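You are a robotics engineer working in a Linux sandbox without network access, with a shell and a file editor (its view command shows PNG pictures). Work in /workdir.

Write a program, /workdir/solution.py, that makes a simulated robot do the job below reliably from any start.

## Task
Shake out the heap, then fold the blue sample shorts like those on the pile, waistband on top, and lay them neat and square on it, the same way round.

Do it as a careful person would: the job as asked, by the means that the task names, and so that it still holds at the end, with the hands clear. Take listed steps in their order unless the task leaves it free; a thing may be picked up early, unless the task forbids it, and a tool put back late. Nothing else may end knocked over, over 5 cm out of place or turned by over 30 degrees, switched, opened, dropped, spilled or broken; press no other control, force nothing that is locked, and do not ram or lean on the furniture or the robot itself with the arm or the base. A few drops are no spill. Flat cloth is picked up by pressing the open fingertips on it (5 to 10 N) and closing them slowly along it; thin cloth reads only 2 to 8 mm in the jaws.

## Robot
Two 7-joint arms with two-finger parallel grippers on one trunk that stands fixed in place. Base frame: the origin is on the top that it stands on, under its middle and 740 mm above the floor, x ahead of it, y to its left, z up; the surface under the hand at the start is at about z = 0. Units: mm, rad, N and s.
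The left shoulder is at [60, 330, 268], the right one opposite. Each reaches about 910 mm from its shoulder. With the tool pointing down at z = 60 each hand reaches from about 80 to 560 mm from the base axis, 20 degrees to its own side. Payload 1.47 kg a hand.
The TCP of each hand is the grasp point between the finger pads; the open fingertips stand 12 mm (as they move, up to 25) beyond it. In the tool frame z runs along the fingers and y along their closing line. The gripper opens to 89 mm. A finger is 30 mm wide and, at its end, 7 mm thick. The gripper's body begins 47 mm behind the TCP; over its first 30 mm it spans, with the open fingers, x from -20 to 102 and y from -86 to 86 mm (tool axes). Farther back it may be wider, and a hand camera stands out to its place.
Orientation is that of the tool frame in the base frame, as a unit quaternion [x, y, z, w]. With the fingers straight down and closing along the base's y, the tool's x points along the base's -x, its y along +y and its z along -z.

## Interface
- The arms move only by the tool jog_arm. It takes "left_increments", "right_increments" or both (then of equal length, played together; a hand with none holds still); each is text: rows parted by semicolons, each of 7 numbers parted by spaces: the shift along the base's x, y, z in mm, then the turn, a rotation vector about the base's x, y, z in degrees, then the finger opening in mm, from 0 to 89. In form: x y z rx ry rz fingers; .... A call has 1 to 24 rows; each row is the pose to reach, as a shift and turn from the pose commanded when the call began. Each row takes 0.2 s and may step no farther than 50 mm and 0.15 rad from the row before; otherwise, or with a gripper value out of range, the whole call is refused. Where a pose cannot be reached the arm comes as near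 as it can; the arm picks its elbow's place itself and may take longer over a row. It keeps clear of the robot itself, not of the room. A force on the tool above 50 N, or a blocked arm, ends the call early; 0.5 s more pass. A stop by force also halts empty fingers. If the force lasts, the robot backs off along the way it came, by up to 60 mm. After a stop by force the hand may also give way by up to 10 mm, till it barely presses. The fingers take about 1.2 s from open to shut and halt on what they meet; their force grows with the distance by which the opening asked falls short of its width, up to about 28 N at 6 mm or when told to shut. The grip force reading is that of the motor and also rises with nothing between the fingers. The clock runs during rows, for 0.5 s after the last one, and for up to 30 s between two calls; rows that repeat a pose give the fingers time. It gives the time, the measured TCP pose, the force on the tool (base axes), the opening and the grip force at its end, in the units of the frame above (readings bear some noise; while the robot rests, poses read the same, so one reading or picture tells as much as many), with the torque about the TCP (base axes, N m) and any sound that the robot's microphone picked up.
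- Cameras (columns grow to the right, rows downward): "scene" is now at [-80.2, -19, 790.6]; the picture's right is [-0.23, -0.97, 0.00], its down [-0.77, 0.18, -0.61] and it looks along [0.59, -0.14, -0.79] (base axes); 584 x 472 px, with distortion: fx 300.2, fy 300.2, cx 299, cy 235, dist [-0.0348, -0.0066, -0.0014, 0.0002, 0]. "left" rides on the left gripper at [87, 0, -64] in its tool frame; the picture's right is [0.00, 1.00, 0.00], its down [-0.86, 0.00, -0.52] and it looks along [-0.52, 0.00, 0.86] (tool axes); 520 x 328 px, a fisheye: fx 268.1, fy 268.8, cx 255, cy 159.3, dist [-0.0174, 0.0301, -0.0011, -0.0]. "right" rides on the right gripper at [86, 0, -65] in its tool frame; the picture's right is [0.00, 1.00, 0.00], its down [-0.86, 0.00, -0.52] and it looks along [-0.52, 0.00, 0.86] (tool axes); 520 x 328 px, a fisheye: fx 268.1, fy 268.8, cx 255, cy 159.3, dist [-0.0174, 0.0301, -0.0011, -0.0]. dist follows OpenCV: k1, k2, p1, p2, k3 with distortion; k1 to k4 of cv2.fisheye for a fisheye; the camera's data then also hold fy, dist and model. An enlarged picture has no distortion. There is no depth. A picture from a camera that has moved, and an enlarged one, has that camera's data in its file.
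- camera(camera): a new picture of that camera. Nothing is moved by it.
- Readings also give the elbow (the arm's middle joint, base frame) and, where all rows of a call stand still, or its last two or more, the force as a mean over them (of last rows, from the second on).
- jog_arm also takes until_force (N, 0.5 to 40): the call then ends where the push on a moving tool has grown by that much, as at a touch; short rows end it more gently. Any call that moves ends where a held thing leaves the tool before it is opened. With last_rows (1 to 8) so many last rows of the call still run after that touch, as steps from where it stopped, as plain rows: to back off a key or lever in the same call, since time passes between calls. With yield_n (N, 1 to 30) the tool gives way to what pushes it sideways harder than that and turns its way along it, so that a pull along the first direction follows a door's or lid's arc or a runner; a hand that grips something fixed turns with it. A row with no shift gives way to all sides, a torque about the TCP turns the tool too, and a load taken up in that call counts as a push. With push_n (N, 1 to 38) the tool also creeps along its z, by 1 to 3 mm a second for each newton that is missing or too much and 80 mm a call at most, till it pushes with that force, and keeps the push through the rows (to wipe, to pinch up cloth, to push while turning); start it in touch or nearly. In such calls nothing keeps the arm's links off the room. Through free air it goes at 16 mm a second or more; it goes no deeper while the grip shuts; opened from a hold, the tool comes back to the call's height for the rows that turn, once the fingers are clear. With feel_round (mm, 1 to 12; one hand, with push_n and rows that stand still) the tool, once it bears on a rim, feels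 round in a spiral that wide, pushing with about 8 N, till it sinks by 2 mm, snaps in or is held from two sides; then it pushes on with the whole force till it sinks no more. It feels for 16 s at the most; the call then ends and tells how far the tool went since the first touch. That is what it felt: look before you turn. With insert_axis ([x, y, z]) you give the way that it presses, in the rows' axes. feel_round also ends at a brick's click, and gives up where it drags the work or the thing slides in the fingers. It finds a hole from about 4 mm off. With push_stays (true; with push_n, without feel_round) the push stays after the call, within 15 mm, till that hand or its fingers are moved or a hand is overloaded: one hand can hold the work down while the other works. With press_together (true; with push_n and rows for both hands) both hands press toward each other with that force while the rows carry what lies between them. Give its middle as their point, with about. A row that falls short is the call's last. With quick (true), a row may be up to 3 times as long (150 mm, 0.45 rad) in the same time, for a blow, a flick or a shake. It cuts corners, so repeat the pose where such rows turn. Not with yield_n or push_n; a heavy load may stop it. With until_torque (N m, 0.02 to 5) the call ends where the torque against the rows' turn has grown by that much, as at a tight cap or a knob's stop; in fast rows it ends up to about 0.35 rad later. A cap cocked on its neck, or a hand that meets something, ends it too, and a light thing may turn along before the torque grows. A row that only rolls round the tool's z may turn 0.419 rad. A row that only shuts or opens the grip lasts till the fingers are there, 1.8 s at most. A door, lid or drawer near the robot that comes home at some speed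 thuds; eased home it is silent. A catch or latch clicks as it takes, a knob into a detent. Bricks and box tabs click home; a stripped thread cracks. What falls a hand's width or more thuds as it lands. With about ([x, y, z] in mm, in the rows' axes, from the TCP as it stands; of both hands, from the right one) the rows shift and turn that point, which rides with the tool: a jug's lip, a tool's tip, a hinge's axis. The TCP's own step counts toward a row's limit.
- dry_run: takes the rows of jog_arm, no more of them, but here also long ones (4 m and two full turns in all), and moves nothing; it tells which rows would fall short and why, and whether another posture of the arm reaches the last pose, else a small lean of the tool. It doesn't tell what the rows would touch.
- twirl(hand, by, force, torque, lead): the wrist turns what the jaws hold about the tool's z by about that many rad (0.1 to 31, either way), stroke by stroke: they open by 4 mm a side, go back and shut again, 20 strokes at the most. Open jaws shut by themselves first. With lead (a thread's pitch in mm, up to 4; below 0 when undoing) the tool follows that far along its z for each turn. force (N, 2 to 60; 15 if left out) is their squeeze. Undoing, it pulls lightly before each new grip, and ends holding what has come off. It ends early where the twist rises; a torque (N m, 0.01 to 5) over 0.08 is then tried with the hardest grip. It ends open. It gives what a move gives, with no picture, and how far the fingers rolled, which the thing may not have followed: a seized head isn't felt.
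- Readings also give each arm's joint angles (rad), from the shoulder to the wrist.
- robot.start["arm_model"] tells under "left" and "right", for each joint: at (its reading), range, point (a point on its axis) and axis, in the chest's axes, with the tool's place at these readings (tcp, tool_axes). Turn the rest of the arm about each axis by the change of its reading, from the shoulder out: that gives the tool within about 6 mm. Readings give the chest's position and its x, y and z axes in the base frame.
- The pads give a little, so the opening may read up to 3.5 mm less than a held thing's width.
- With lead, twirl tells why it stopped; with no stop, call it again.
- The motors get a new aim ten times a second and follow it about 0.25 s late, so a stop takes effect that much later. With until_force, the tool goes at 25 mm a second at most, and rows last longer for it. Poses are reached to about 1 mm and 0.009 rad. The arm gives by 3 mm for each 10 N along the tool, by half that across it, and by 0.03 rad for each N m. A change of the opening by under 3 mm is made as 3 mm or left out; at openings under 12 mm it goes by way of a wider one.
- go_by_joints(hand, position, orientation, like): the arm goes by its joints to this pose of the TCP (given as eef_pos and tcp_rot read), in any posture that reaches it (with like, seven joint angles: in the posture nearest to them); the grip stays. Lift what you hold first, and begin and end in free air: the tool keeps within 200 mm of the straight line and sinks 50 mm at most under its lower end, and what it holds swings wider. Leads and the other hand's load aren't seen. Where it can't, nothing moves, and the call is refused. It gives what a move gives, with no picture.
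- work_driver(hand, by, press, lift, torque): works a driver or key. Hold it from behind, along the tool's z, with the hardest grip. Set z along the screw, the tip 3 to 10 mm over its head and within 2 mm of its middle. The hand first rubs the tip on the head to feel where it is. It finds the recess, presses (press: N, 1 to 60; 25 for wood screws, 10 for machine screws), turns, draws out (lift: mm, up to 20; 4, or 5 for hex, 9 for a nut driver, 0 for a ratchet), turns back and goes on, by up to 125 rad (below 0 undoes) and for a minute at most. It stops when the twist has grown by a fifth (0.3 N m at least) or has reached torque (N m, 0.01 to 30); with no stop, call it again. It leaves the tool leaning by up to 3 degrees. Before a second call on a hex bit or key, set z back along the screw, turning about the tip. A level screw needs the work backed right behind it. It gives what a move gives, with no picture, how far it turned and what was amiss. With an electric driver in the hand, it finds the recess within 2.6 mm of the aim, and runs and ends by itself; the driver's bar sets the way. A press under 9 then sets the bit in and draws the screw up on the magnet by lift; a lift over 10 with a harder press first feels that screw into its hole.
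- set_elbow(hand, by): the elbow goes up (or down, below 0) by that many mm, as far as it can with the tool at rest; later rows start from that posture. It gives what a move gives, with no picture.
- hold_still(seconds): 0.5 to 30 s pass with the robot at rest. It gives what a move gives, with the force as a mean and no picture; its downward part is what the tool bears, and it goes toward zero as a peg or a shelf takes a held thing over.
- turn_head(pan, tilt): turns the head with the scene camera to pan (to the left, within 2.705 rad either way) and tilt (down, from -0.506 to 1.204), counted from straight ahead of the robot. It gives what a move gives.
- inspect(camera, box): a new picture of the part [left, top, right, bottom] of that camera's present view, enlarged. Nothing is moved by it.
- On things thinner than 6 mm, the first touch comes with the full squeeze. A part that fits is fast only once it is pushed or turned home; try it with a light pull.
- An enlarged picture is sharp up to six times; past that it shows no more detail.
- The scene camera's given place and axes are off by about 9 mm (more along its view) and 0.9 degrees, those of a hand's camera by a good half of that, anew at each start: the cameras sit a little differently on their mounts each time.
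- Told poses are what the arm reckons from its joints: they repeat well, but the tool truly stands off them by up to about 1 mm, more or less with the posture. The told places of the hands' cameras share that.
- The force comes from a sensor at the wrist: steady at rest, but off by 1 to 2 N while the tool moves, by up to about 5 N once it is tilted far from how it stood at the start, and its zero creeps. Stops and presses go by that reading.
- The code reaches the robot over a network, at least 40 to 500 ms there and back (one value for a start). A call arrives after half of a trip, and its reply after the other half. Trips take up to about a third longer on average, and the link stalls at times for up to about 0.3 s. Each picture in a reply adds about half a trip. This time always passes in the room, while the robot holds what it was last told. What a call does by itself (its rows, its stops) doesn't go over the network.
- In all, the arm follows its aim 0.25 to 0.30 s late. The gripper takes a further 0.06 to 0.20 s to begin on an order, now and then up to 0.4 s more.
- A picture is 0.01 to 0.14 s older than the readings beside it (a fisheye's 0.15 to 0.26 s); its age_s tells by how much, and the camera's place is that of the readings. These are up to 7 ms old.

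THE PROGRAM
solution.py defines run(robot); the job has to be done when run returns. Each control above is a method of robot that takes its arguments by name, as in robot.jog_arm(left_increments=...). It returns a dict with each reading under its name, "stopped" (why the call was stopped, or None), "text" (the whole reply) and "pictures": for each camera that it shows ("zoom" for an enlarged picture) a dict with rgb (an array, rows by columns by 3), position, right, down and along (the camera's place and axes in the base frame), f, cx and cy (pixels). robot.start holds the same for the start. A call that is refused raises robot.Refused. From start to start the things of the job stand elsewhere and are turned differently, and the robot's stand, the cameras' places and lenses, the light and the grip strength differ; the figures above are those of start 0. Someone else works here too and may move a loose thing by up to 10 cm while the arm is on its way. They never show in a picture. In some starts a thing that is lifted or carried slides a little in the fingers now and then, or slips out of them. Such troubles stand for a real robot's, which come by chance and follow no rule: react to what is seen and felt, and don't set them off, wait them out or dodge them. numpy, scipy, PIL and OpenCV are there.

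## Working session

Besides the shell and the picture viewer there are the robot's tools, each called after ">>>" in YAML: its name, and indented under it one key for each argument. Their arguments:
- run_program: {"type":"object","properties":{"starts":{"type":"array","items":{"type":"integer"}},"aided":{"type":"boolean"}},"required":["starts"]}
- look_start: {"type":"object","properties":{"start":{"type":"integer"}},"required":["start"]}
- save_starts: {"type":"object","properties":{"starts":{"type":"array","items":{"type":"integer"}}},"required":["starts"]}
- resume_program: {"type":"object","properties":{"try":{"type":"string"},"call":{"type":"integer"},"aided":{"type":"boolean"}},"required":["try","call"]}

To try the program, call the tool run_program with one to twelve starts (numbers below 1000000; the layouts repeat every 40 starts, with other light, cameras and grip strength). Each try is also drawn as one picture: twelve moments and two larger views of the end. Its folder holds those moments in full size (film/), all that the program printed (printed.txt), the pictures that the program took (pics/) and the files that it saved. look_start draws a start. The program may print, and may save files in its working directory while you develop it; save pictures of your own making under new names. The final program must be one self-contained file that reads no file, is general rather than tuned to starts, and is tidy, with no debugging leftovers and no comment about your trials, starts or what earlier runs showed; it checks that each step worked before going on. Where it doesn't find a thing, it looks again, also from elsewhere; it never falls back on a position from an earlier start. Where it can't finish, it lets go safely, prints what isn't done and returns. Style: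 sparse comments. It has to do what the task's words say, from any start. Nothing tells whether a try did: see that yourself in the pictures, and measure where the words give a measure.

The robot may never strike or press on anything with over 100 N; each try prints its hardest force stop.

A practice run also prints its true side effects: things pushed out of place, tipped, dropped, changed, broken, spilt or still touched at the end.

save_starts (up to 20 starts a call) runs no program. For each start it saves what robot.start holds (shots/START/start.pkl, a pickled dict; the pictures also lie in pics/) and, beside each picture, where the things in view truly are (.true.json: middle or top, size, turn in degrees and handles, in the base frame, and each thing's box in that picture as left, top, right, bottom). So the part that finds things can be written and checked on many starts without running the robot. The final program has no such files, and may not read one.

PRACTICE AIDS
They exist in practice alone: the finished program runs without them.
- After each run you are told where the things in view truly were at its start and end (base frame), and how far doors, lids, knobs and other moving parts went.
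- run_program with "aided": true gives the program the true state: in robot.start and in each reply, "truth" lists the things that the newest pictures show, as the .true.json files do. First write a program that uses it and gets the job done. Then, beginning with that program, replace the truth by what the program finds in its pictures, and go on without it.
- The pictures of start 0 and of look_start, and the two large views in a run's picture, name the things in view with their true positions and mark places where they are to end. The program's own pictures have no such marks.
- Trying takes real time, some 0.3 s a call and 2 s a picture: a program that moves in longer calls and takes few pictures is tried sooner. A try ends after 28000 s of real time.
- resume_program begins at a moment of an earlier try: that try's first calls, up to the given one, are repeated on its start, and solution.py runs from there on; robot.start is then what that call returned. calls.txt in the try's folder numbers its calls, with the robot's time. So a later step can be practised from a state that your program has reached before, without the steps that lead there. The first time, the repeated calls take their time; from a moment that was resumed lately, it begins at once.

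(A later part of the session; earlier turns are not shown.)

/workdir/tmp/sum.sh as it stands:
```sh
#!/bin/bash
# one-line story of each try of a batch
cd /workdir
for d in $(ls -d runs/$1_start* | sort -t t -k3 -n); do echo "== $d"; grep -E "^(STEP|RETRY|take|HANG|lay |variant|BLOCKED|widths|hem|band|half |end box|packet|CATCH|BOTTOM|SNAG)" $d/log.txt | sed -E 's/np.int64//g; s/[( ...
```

```bash
cd /workdir; tmp/sum.sh 041 | sed -E 's/half fit [^;]*;//g'; cat tmp/ohe.py
```

```text
== runs/041_start144
o20; take one 0.28; --; c3.2; -H; B 455 [150 170 215 205 245]; -H; c2.8; HH; B 478 [395 405 415 425 410]; lay; o125; take waist 0.74 259 side -1; WW; lay; HALVE@95 t167; band 297; hems [384 383] [24 -28]; hems [378 378] [30 30]; hem 378; widths waist 8.4 legs 4.0; STACK@122 t219; half misfit 5.1 astray 22;  half width 205 widest 218 slant 8.0; end box [-131 -115] [106 106]; INSPECT@157 t286; end box [-134 -115] [104 106]; packet [4 -0 -25 -9] misfit 6.8 astray 12 turn -0.8; RETRY the folded shorts are not square with the pile; o293; take one 0.35; W-; c2.8; WH; B 506 [195 160 140 350 380]; -H; c2.4; HH; B 537 [455 440 430 430 430]; lay; o397; take waist 0.62 256 side -1; WW; lay; HALVE@243 t445; band 301; hems [380 375] [23 -28]; hems [376 376] [31 31]; hem 376; widths waist 6.4 legs 4.0; STACK@271 t507; half misfit 4.0 astray 18;  half width 210 widest 235 slant 6.9; end box [-126 -115] [121 115]; INSPECT@306 t575; end box [-126 -115] [120 112]; packet [-4 0 -9 -3] misfit 3.7 astray 1 turn -1.7; 
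== runs/041_start145
o17; take one 0.29; --; c3.1; -H; B 458 [235 290 330 390 395]; -H; c3.1; HH; B 510 [280 310 305 295 285]; lay; o103; take waist 0.69 240 side -1; WW; lay; HALVE@95 t144; band 296; hems [388 385] [20 -42]; hems [381 381] [38 38]; hem 381; widths waist 7.9 legs 4.0; STACK@123 t193; half misfit 4.5 astray 20;  half width 209 widest 224 slant 8.0; end box [-131 -112] [120 111]; INSPECT@159 t258; end box [-131 -111] [118 111]; packet [1 -4 -11 -4] misfit 3.9 astray 6 turn 1.0; 
== runs/041_start146
o20; take one 0.27; --; c4.4; H-; B 435 [285 205 170 155 150]; H-; c2.9; HH; B 460 [345 365 365 370 365]; lay; o125; take waist 0.68 252 side -1; WW; lay; HALVE@97 t168; band 334; hems [340 326] [20 -36]; RETRY the legs do not lie flat; o175; take one 0.91; H-; c2.9; HH; B 523 [420 435 450 460 470]; lay; o249; take waist 0.65 253 side -1; WW; lay; HALVE@167 t296; band 288; hems [379 385] [28 -38]; hems [374 374] [11 11]; hem 374; widths waist 7.3 legs 4.4; STACK@194 t348; half misfit 5.2 astray 23;  half width 212 widest 225 slant 8.0; end box [-130 -113] [101 125]; INSPECT@230 t418; end box [-132 -111] [101 123]; packet [2 -4 -29 8] misfit 5.6 astray 7 turn -4.0; RETRY the folded shorts are not square with the pile; o424; 
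== runs/041_start147
o18; take one 0.28; --; c9.5; -H; B 455 [135 145 165 195 185]; -H; c1.5; HH; B 512 [380 410 415 420 410]; lay; o107; take waist 0.68 262 side -1; WW; lay; HALVE@93 t148; band 306; hems [381 377] [14 -27]; hems [378 378] [-2 -2]; hem 378; widths waist 8.0 legs 4.0; STACK@122 t203; half misfit 5.5 astray 29;  half width 219 widest 241 slant 5.2; end box [-117 -114] [126 117]; INSPECT@162 t276; end box [-119 -115] [124 116]; packet [-10 0 -5 1] misfit 3.6 astray 5 turn 0.7; 
== runs/041_start148
o21; take one 0.28; --; c2.4; H-; B 456 [265 295 320 280 235]; H-; c3.3; HH; B 496 [365 375 385 390 405]; lay; o131; take waist 0.71 251 side -1; WW; lay; HALVE@93 t178; band 290; hems [368 371] [44 1]; hems [365 365] [8 8]; hem 365; widths waist 5.7 legs 4.5; STACK@121 t238; half misfit 6.5 astray 23;  half width 217 widest 227 slant 8.0; end box [-132 -112] [131 122]; INSPECT@160 t314; end box [-135 -112] [129 120]; packet [5 -3 -0 5] misfit 3.6 astray 7 turn -1.8; 
== runs/041_start149
o16; take one 0.29; --; c1.9; -H; B 362 [140 140 155 165 170]; -H; c1.9; HH; B 504 [380 320 320 310 295]; lay; o103; take waist 0.56 185 side -1; WW; lay; HALVE@88 t139; band 242; RETRY the waistband does not lie straight; o144; take waist 0.83 206 side 1; WW; lay; HALVE@116 t184; band 262; RETRY the shorts do not lie flat; o188; take one 0.80; H-; c3.6; HH; B 545 [280 260 285 310 310]; lay; o240; take waist 0.65 209 side -1; WW; lay; HALVE@183 t276; band 294; hems [336 333] [19 -11]; RETRY the legs do not lie flat; o280; take one 0.90; -H; c3.1; HH; B 536 [390 340 340 340 335]; lay; o341; take waist 0.68 251 side -1; WW; lay; HALVE@253 t382; band 353; hems [334 329] [20 -31]; RETRY the legs do not lie flat; o386; take one 0.87; -H; c2.4; HH; B 531 [355 335 320 320 310]; lay; o438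; 
== runs/041_start150
o16; take one 0.29; RETRY a pinch came up empty; o30; take one 0.28; --; c2.9; H-; B 354 [165 150 160 160 155]; H-; c2.9; HH; B 498 [305 295 295 305 295]; lay; o120; take waist 0.81 249 side -1; WW; lay; HALVE@105 t158; band 296; hems [384 378] [13 -22]; hems [376 376] [38 38]; hem 376; widths waist 8.0 legs 3.8; STACK@133 t204; half misfit 5.0 astray 22;  half width 209 widest 230 slant 8.0; end box [-131 -110] [121 114]; INSPECT@168 t264; end box [-126 -112] [121 113]; packet [-4 -3 -9 -2] misfit 3.5 astray -1 turn -1.3; 
== runs/041_start151
o17; take one 0.30; --; c1.9; HH; B 460 [230 300 340 385 385]; -H; c2.7; HH; B 533 [355 355 355 370 370]; lay; o104; take waist 0.71 251 side -1; WW; lay; HALVE@90 t149; band 293; hems [375 372] [9 -31]; hems [373 373] [14 14]; hem 373; widths waist 7.6 legs 4.1; STACK@117 t194; half misfit 5.4 astray 18;  half width 208 widest 221 slant 8.0; end box [-128 -114] [118 107]; INSPECT@152 t257; end box [-127 -111] [116 107]; packet [-2 -4 -14 -8] misfit 4.5 astray 9 turn -0.5; 
== runs/041_start152
o19; take one 0.29; --; c0.0; c1.1; -W; B 226 [190 205 240 265 270]; -W; c2.8; HW; B 482 [420 405 395 180 190]; H-; c3.1; HH; B 507 [405 405 405 410 425]; lay; o188; take waist 0.60 244 side -1; WW; lay; HALVE@135 t234; band 300; hems [369 368] [19 -7]; hems [366 366] [-3 -3]; hem 365; widths waist 5.9 legs 3.9; STACK@163 t289; half misfit 5.6 astray 24;  half width 223 widest 242 slant 4.7; end box [-126 -113] [113 113]; INSPECT@199 t362; end box [-128 -113] [112 112]; packet [-1 -2 -17 -3] misfit 4.5 astray 1 turn 0.2; 
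== runs/041_start153
o16; take one 0.28; --; c0.0; c2.8; -H; B 445 [225 215 260 295 375]; -H; c3.2; HH; B 507 [355 300 280 290 310]; lay; o119; take waist 0.56 206 side -1; WW; lay; HALVE@109 t159; band 259; hems [390 384] [18 -6]; hem 384; widths waist 7.6 legs 2.4; STACK@128 t199; half misfit 12.5 astray 51;  RETRY the halves do not lie on each other; o202; take one 0.58; H-; c3.2; HH; B 539 [355 340 340 355 365]; lay; o263; take waist 0.68 261 side -1; WW; lay; HALVE@191 t312; band 304; hems [388 383] [20 -30]; hems [387 387] [2 2]; hem 387; widths waist 8.0 legs 4.0; STACK@218 t355; half misfit 5.2 astray 19;  half width 209 widest 221 slant 8.0; end box [-122 -117] [114 115]; INSPECT@253 t416; end box [-120 -114] [114 115]; packet [-9 -1 -16 -0] misfit 4.7 astray 11 turn -1.1; RETRY the folded shorts are not square with the pile; o421; 
== runs/041_start154
o16; take one 0.27; --; c2.4; -H; B 441 [210 270 315 345 390]; -H; c3.1; HH; B 515 [430 370 370 390 415]; lay; o101; take waist 0.68 267 side -1; WW; lay; HALVE@94 t139; band 306; hems [392 392] [32 -41]; hems [385 385] [15 15]; hem 385; widths waist 8.4 legs 4.5; STACK@121 t183; half misfit 7.1 astray 45;  RETRY the halves do not lie on each other; o186; take one 0.53; --; c3.5; W-; B 342 [195 205 245 280 305]; W-; c8.0; WH; B 451 [165 180 180 300 405]; -H; c0.0; c0.0; c2.1; -H; B 478 [415 435 450 460 410]; lay; RETRY the cloth slipped out of the fingers; o335; take one 0.24; --; c2.1; -W; B 343 [240 305 355 375 325]; -W; c3.1; HW; B 517 [275 300 295 290 160]; H-; c2.8; HH; B 481 [345 355 360 360 360]; lay; o455; 
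== runs/041_start155
o16; take one 0.29; --; c2.1; -W; B 221 [235 250 250 275 285]; -W; c9.6; HW; B 472 [210 200 170 160 160]; H-; c2.1; HH; B 466 [365 350 350 350 365]; lay; o130; take waist 0.60 244 side -1; WW; lay; HALVE@125 t166; band 287; hems [372 369] [11 -13]; hem 369; widths waist 9.6 legs 4.4; STACK@143 t199; half misfit 6.6 astray 30;  half width 231 widest 246 slant 3.7; end box [-125 -110] [125 119]; INSPECT@180 t263; end box [-125 -109] [125 117]; packet [-4 -6 -4 2] misfit 2.7 astray 5 turn -0.5; 
import cv2,glob,sys,numpy as np
# usage: ohe.py H RUN... : open, last legs, half, end of each pass
H=int(sys.argv[1]); rows=[]
for r in sys.argv[2:]:
    cur={}
    def flush():
        if cur: 
            row=np.hstack([cur.get(k,np.zeros((H,H,3),np.uint8)) for k in ('open','legs','half','end')]); cv2.putText(row,r[-3:],(3,H-8),0,0.8,(0,0,255),2); rows.append(row); cur.clear()
    for f in sorted(glob.glob(f'/workdir/runs/{r}/v*.jpg'),key=lambda f:int(f.split('/')[-1][1:].split('_')[0])):
        k=f.split('_')[-1][:-4]
        if k not in ('open','legs','half','end'): continue
        if k=='open': flush()
        im=cv2.imread(f)
        if k in('open','legs'): im=im[40:780,30:770]
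        s=H/max(im.shape[:2]); im=cv2.resize(im,None,fx=s,fy=s,interpolation=cv2.INTER_AREA); cur[k]=np.pad(im,((0,H-im.shape[0]),(0,H-im.shape[1]),(0,0)))
    flush()
cv2.imwrite('/workdir/tmp/a.jpg',np.vstack(rows),[1,90])
```

```bash
cd /workdir && python3 tmp/ohe.py 330 041_start144 041_start146 041_start153 041_start154
```

```text
(no output)
```

View /workdir/tmp/a.jpg

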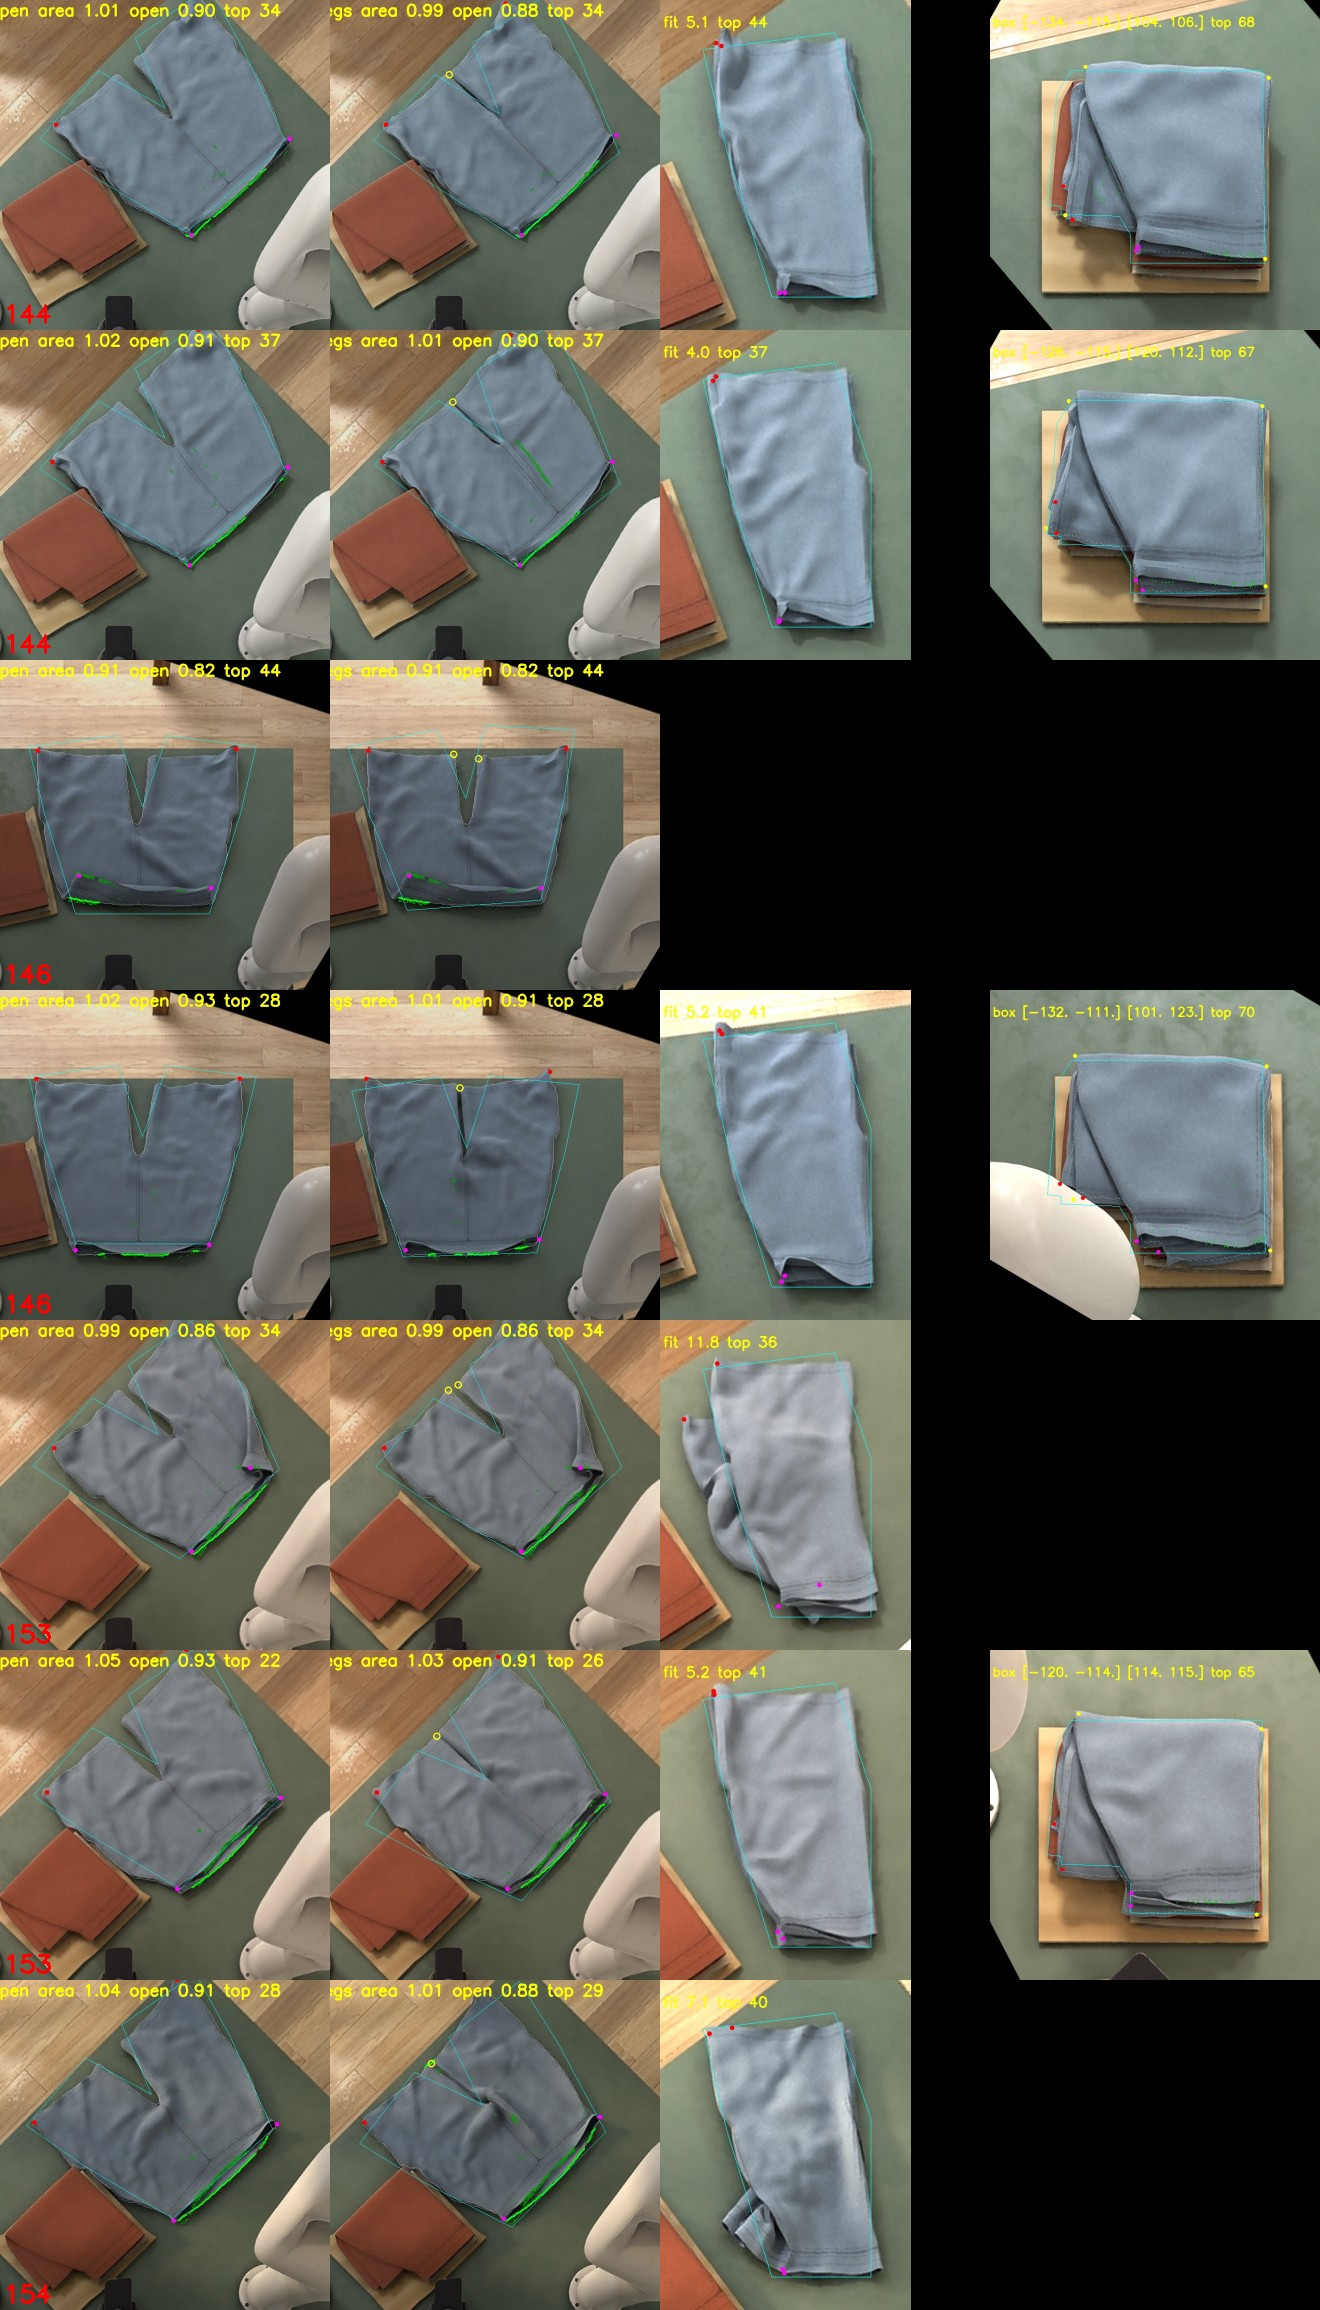

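```bash
cd /workdir && python3 - <<'E'
import cv2,glob,numpy as np
rows=[]
key=lambda f:int(f.split('/')[-1][1:].split('_')[0])
for r in ('041_start149','041_start153'):
    fs=sorted(glob.glob(f'runs/{r}/v*.jpg'),key=key)
    for i,f in enumerate(fs):
        if f.endswith('open.jpg') and len(rows)<5:
            ims=[cv2.imread(g) for g in fs[i-3:i+1]]
            ims=[cv2.resize(m,(400,400)) for m in ims]
            rows.append(np.hstack(ims))
cv2.imwrite('tmp/a.jpg',np.vstack(rows))
fs=sorted(glob.glob('runs/041_start146/pics/*scene.png')); print(fs[-3:])
im=cv2.imread(fs[-1]); cv2.imwrite('tmp/b.jpg',cv2.resize(im,None,fx=2,fy=2))
E
```

```text
['runs/041_start146/pics/235_scene.png', 'runs/041_start146/pics/265_scene.png', 'runs/041_start146/pics/272_scene.png']
```

View /workdir/tmp/a.jpg

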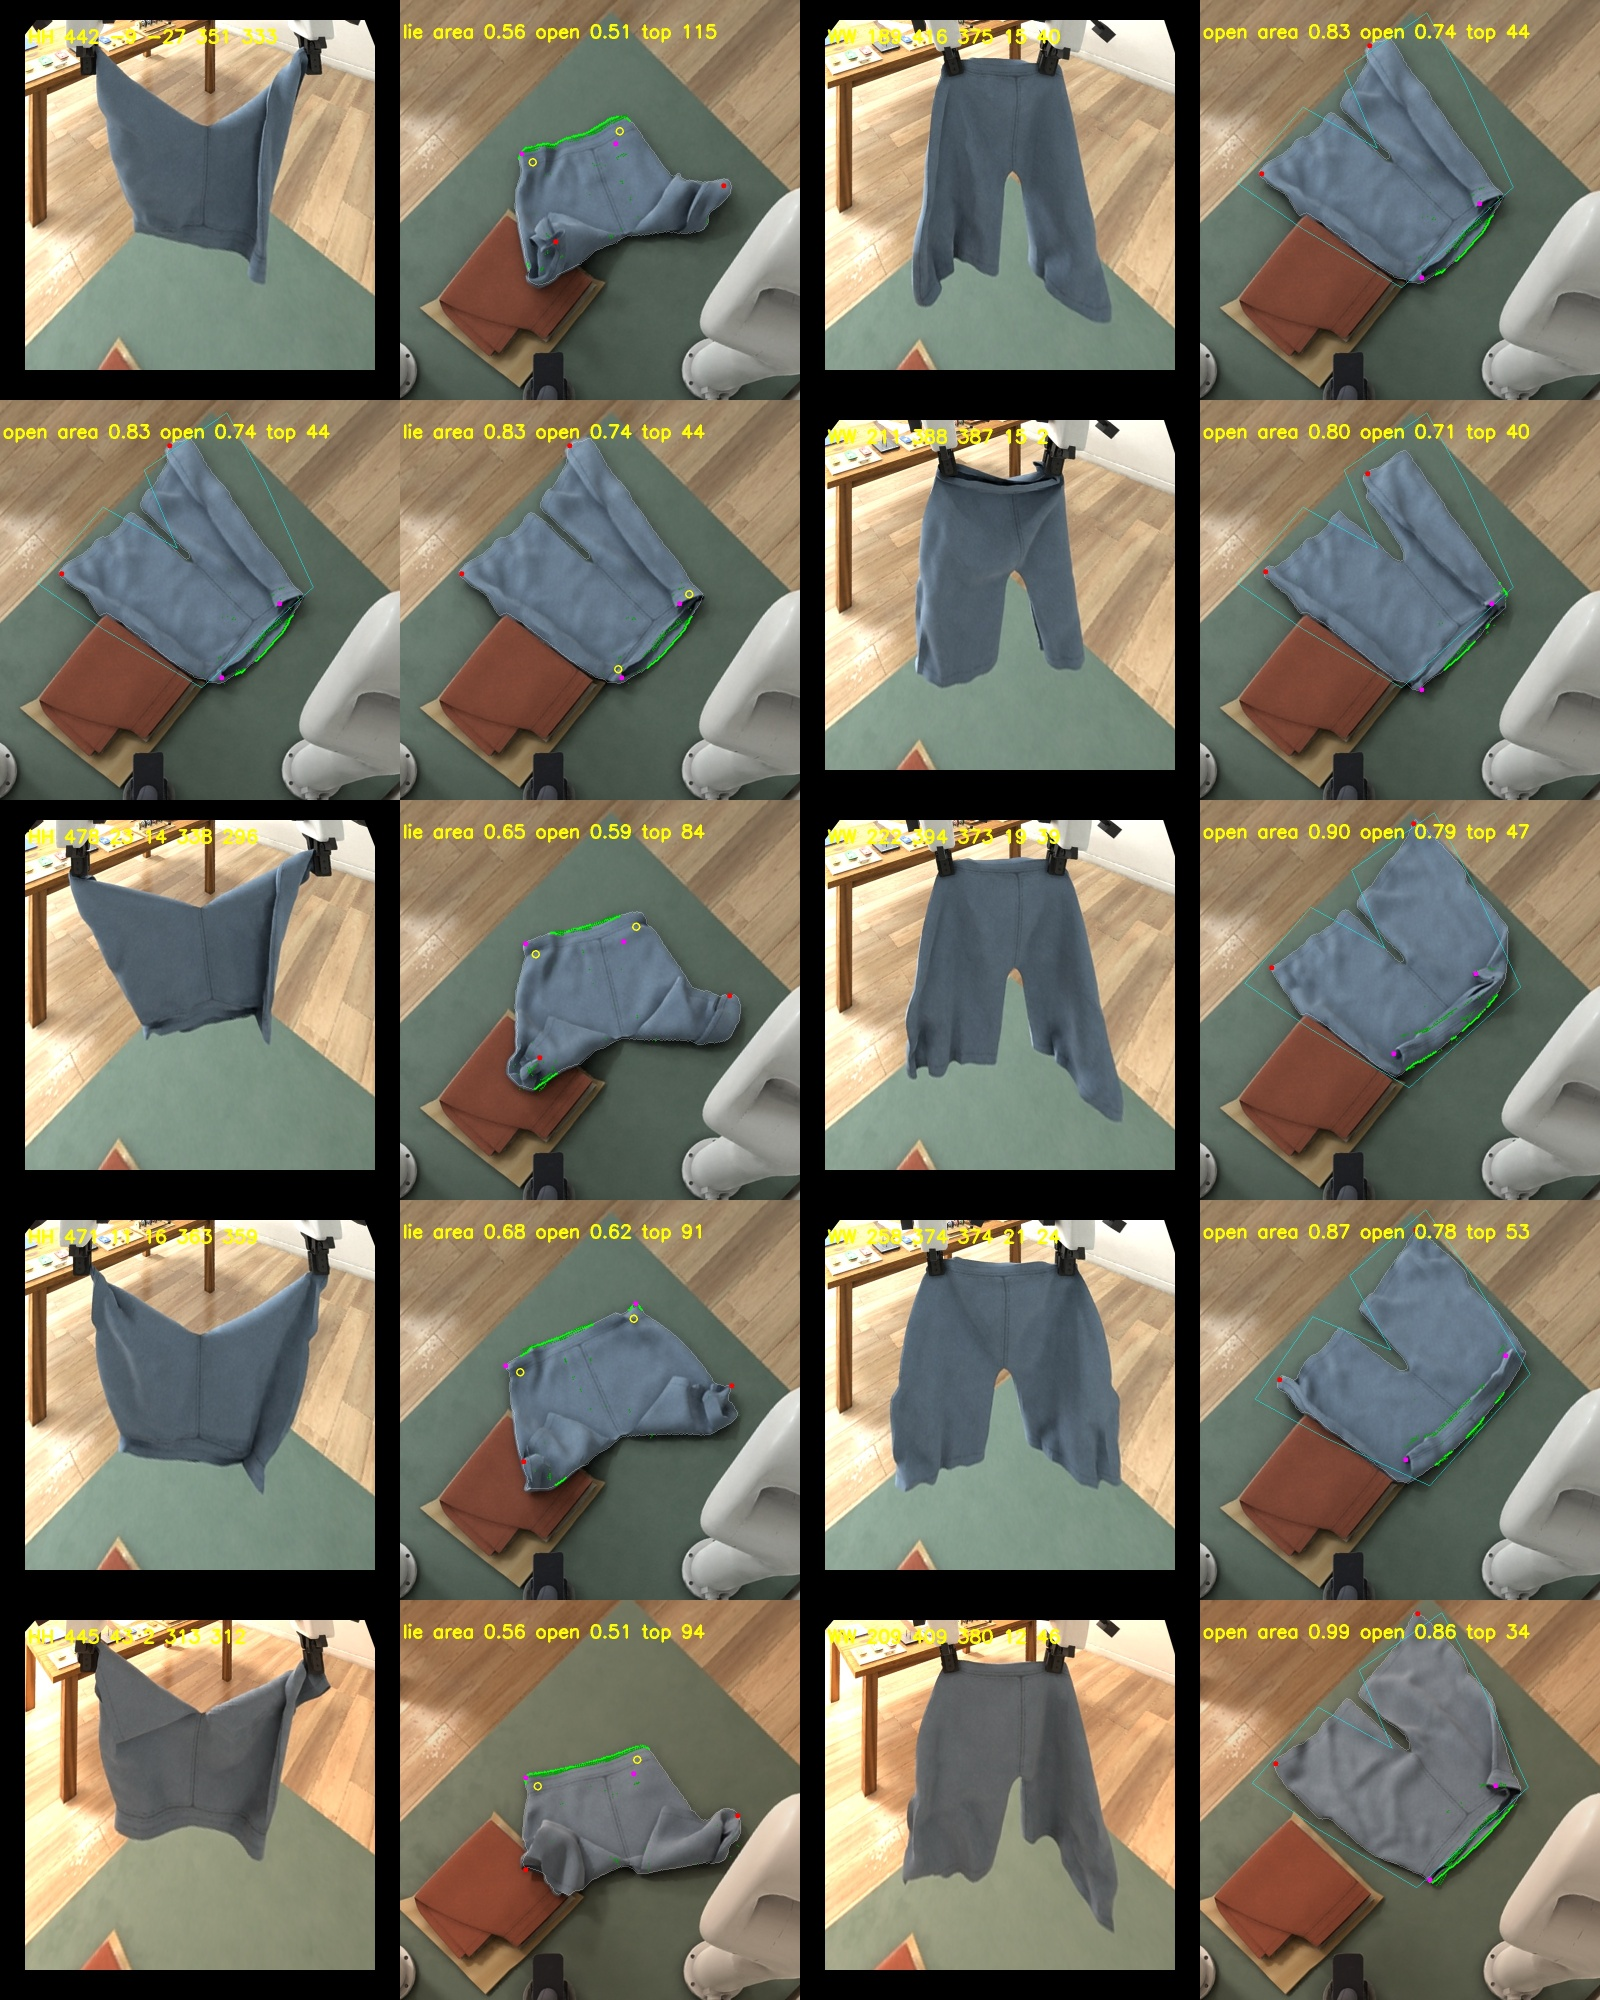

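View /workdir/tmp/b.jpg

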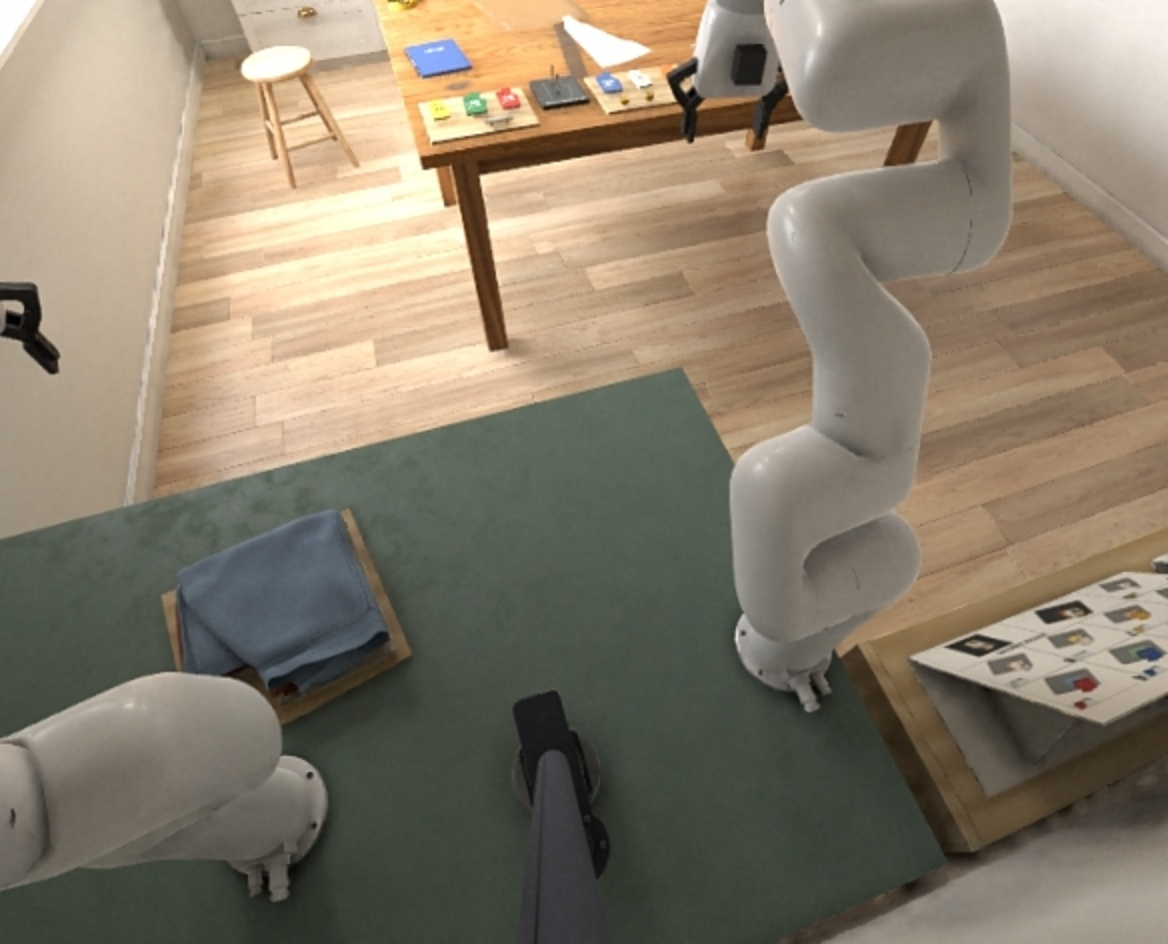

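```bash
cd /workdir && ls && ls src && wc -l src/*.py && cat build.sh
```

```text
__pycache__
build.sh
pics
runs
shots
solution.py
src
start0
tmp
a_geom.py
b_vision.py
c_motion.py
d_room.py
dev.py
e_job.py
   75 src/a_geom.py
  428 src/b_vision.py
  325 src/c_motion.py
  127 src/d_room.py
  166 src/dev.py
  518 src/e_job.py
 1639 total
#!/bin/bash
# usage: build.sh [extra files...]  (dev build)
cd /workdir; cat src/a_geom.py src/dev.py src/b_vision.py src/c_motion.py src/d_room.py src/e_job.py "$@" > solution.py; python3 -m py_compile solution.py
```

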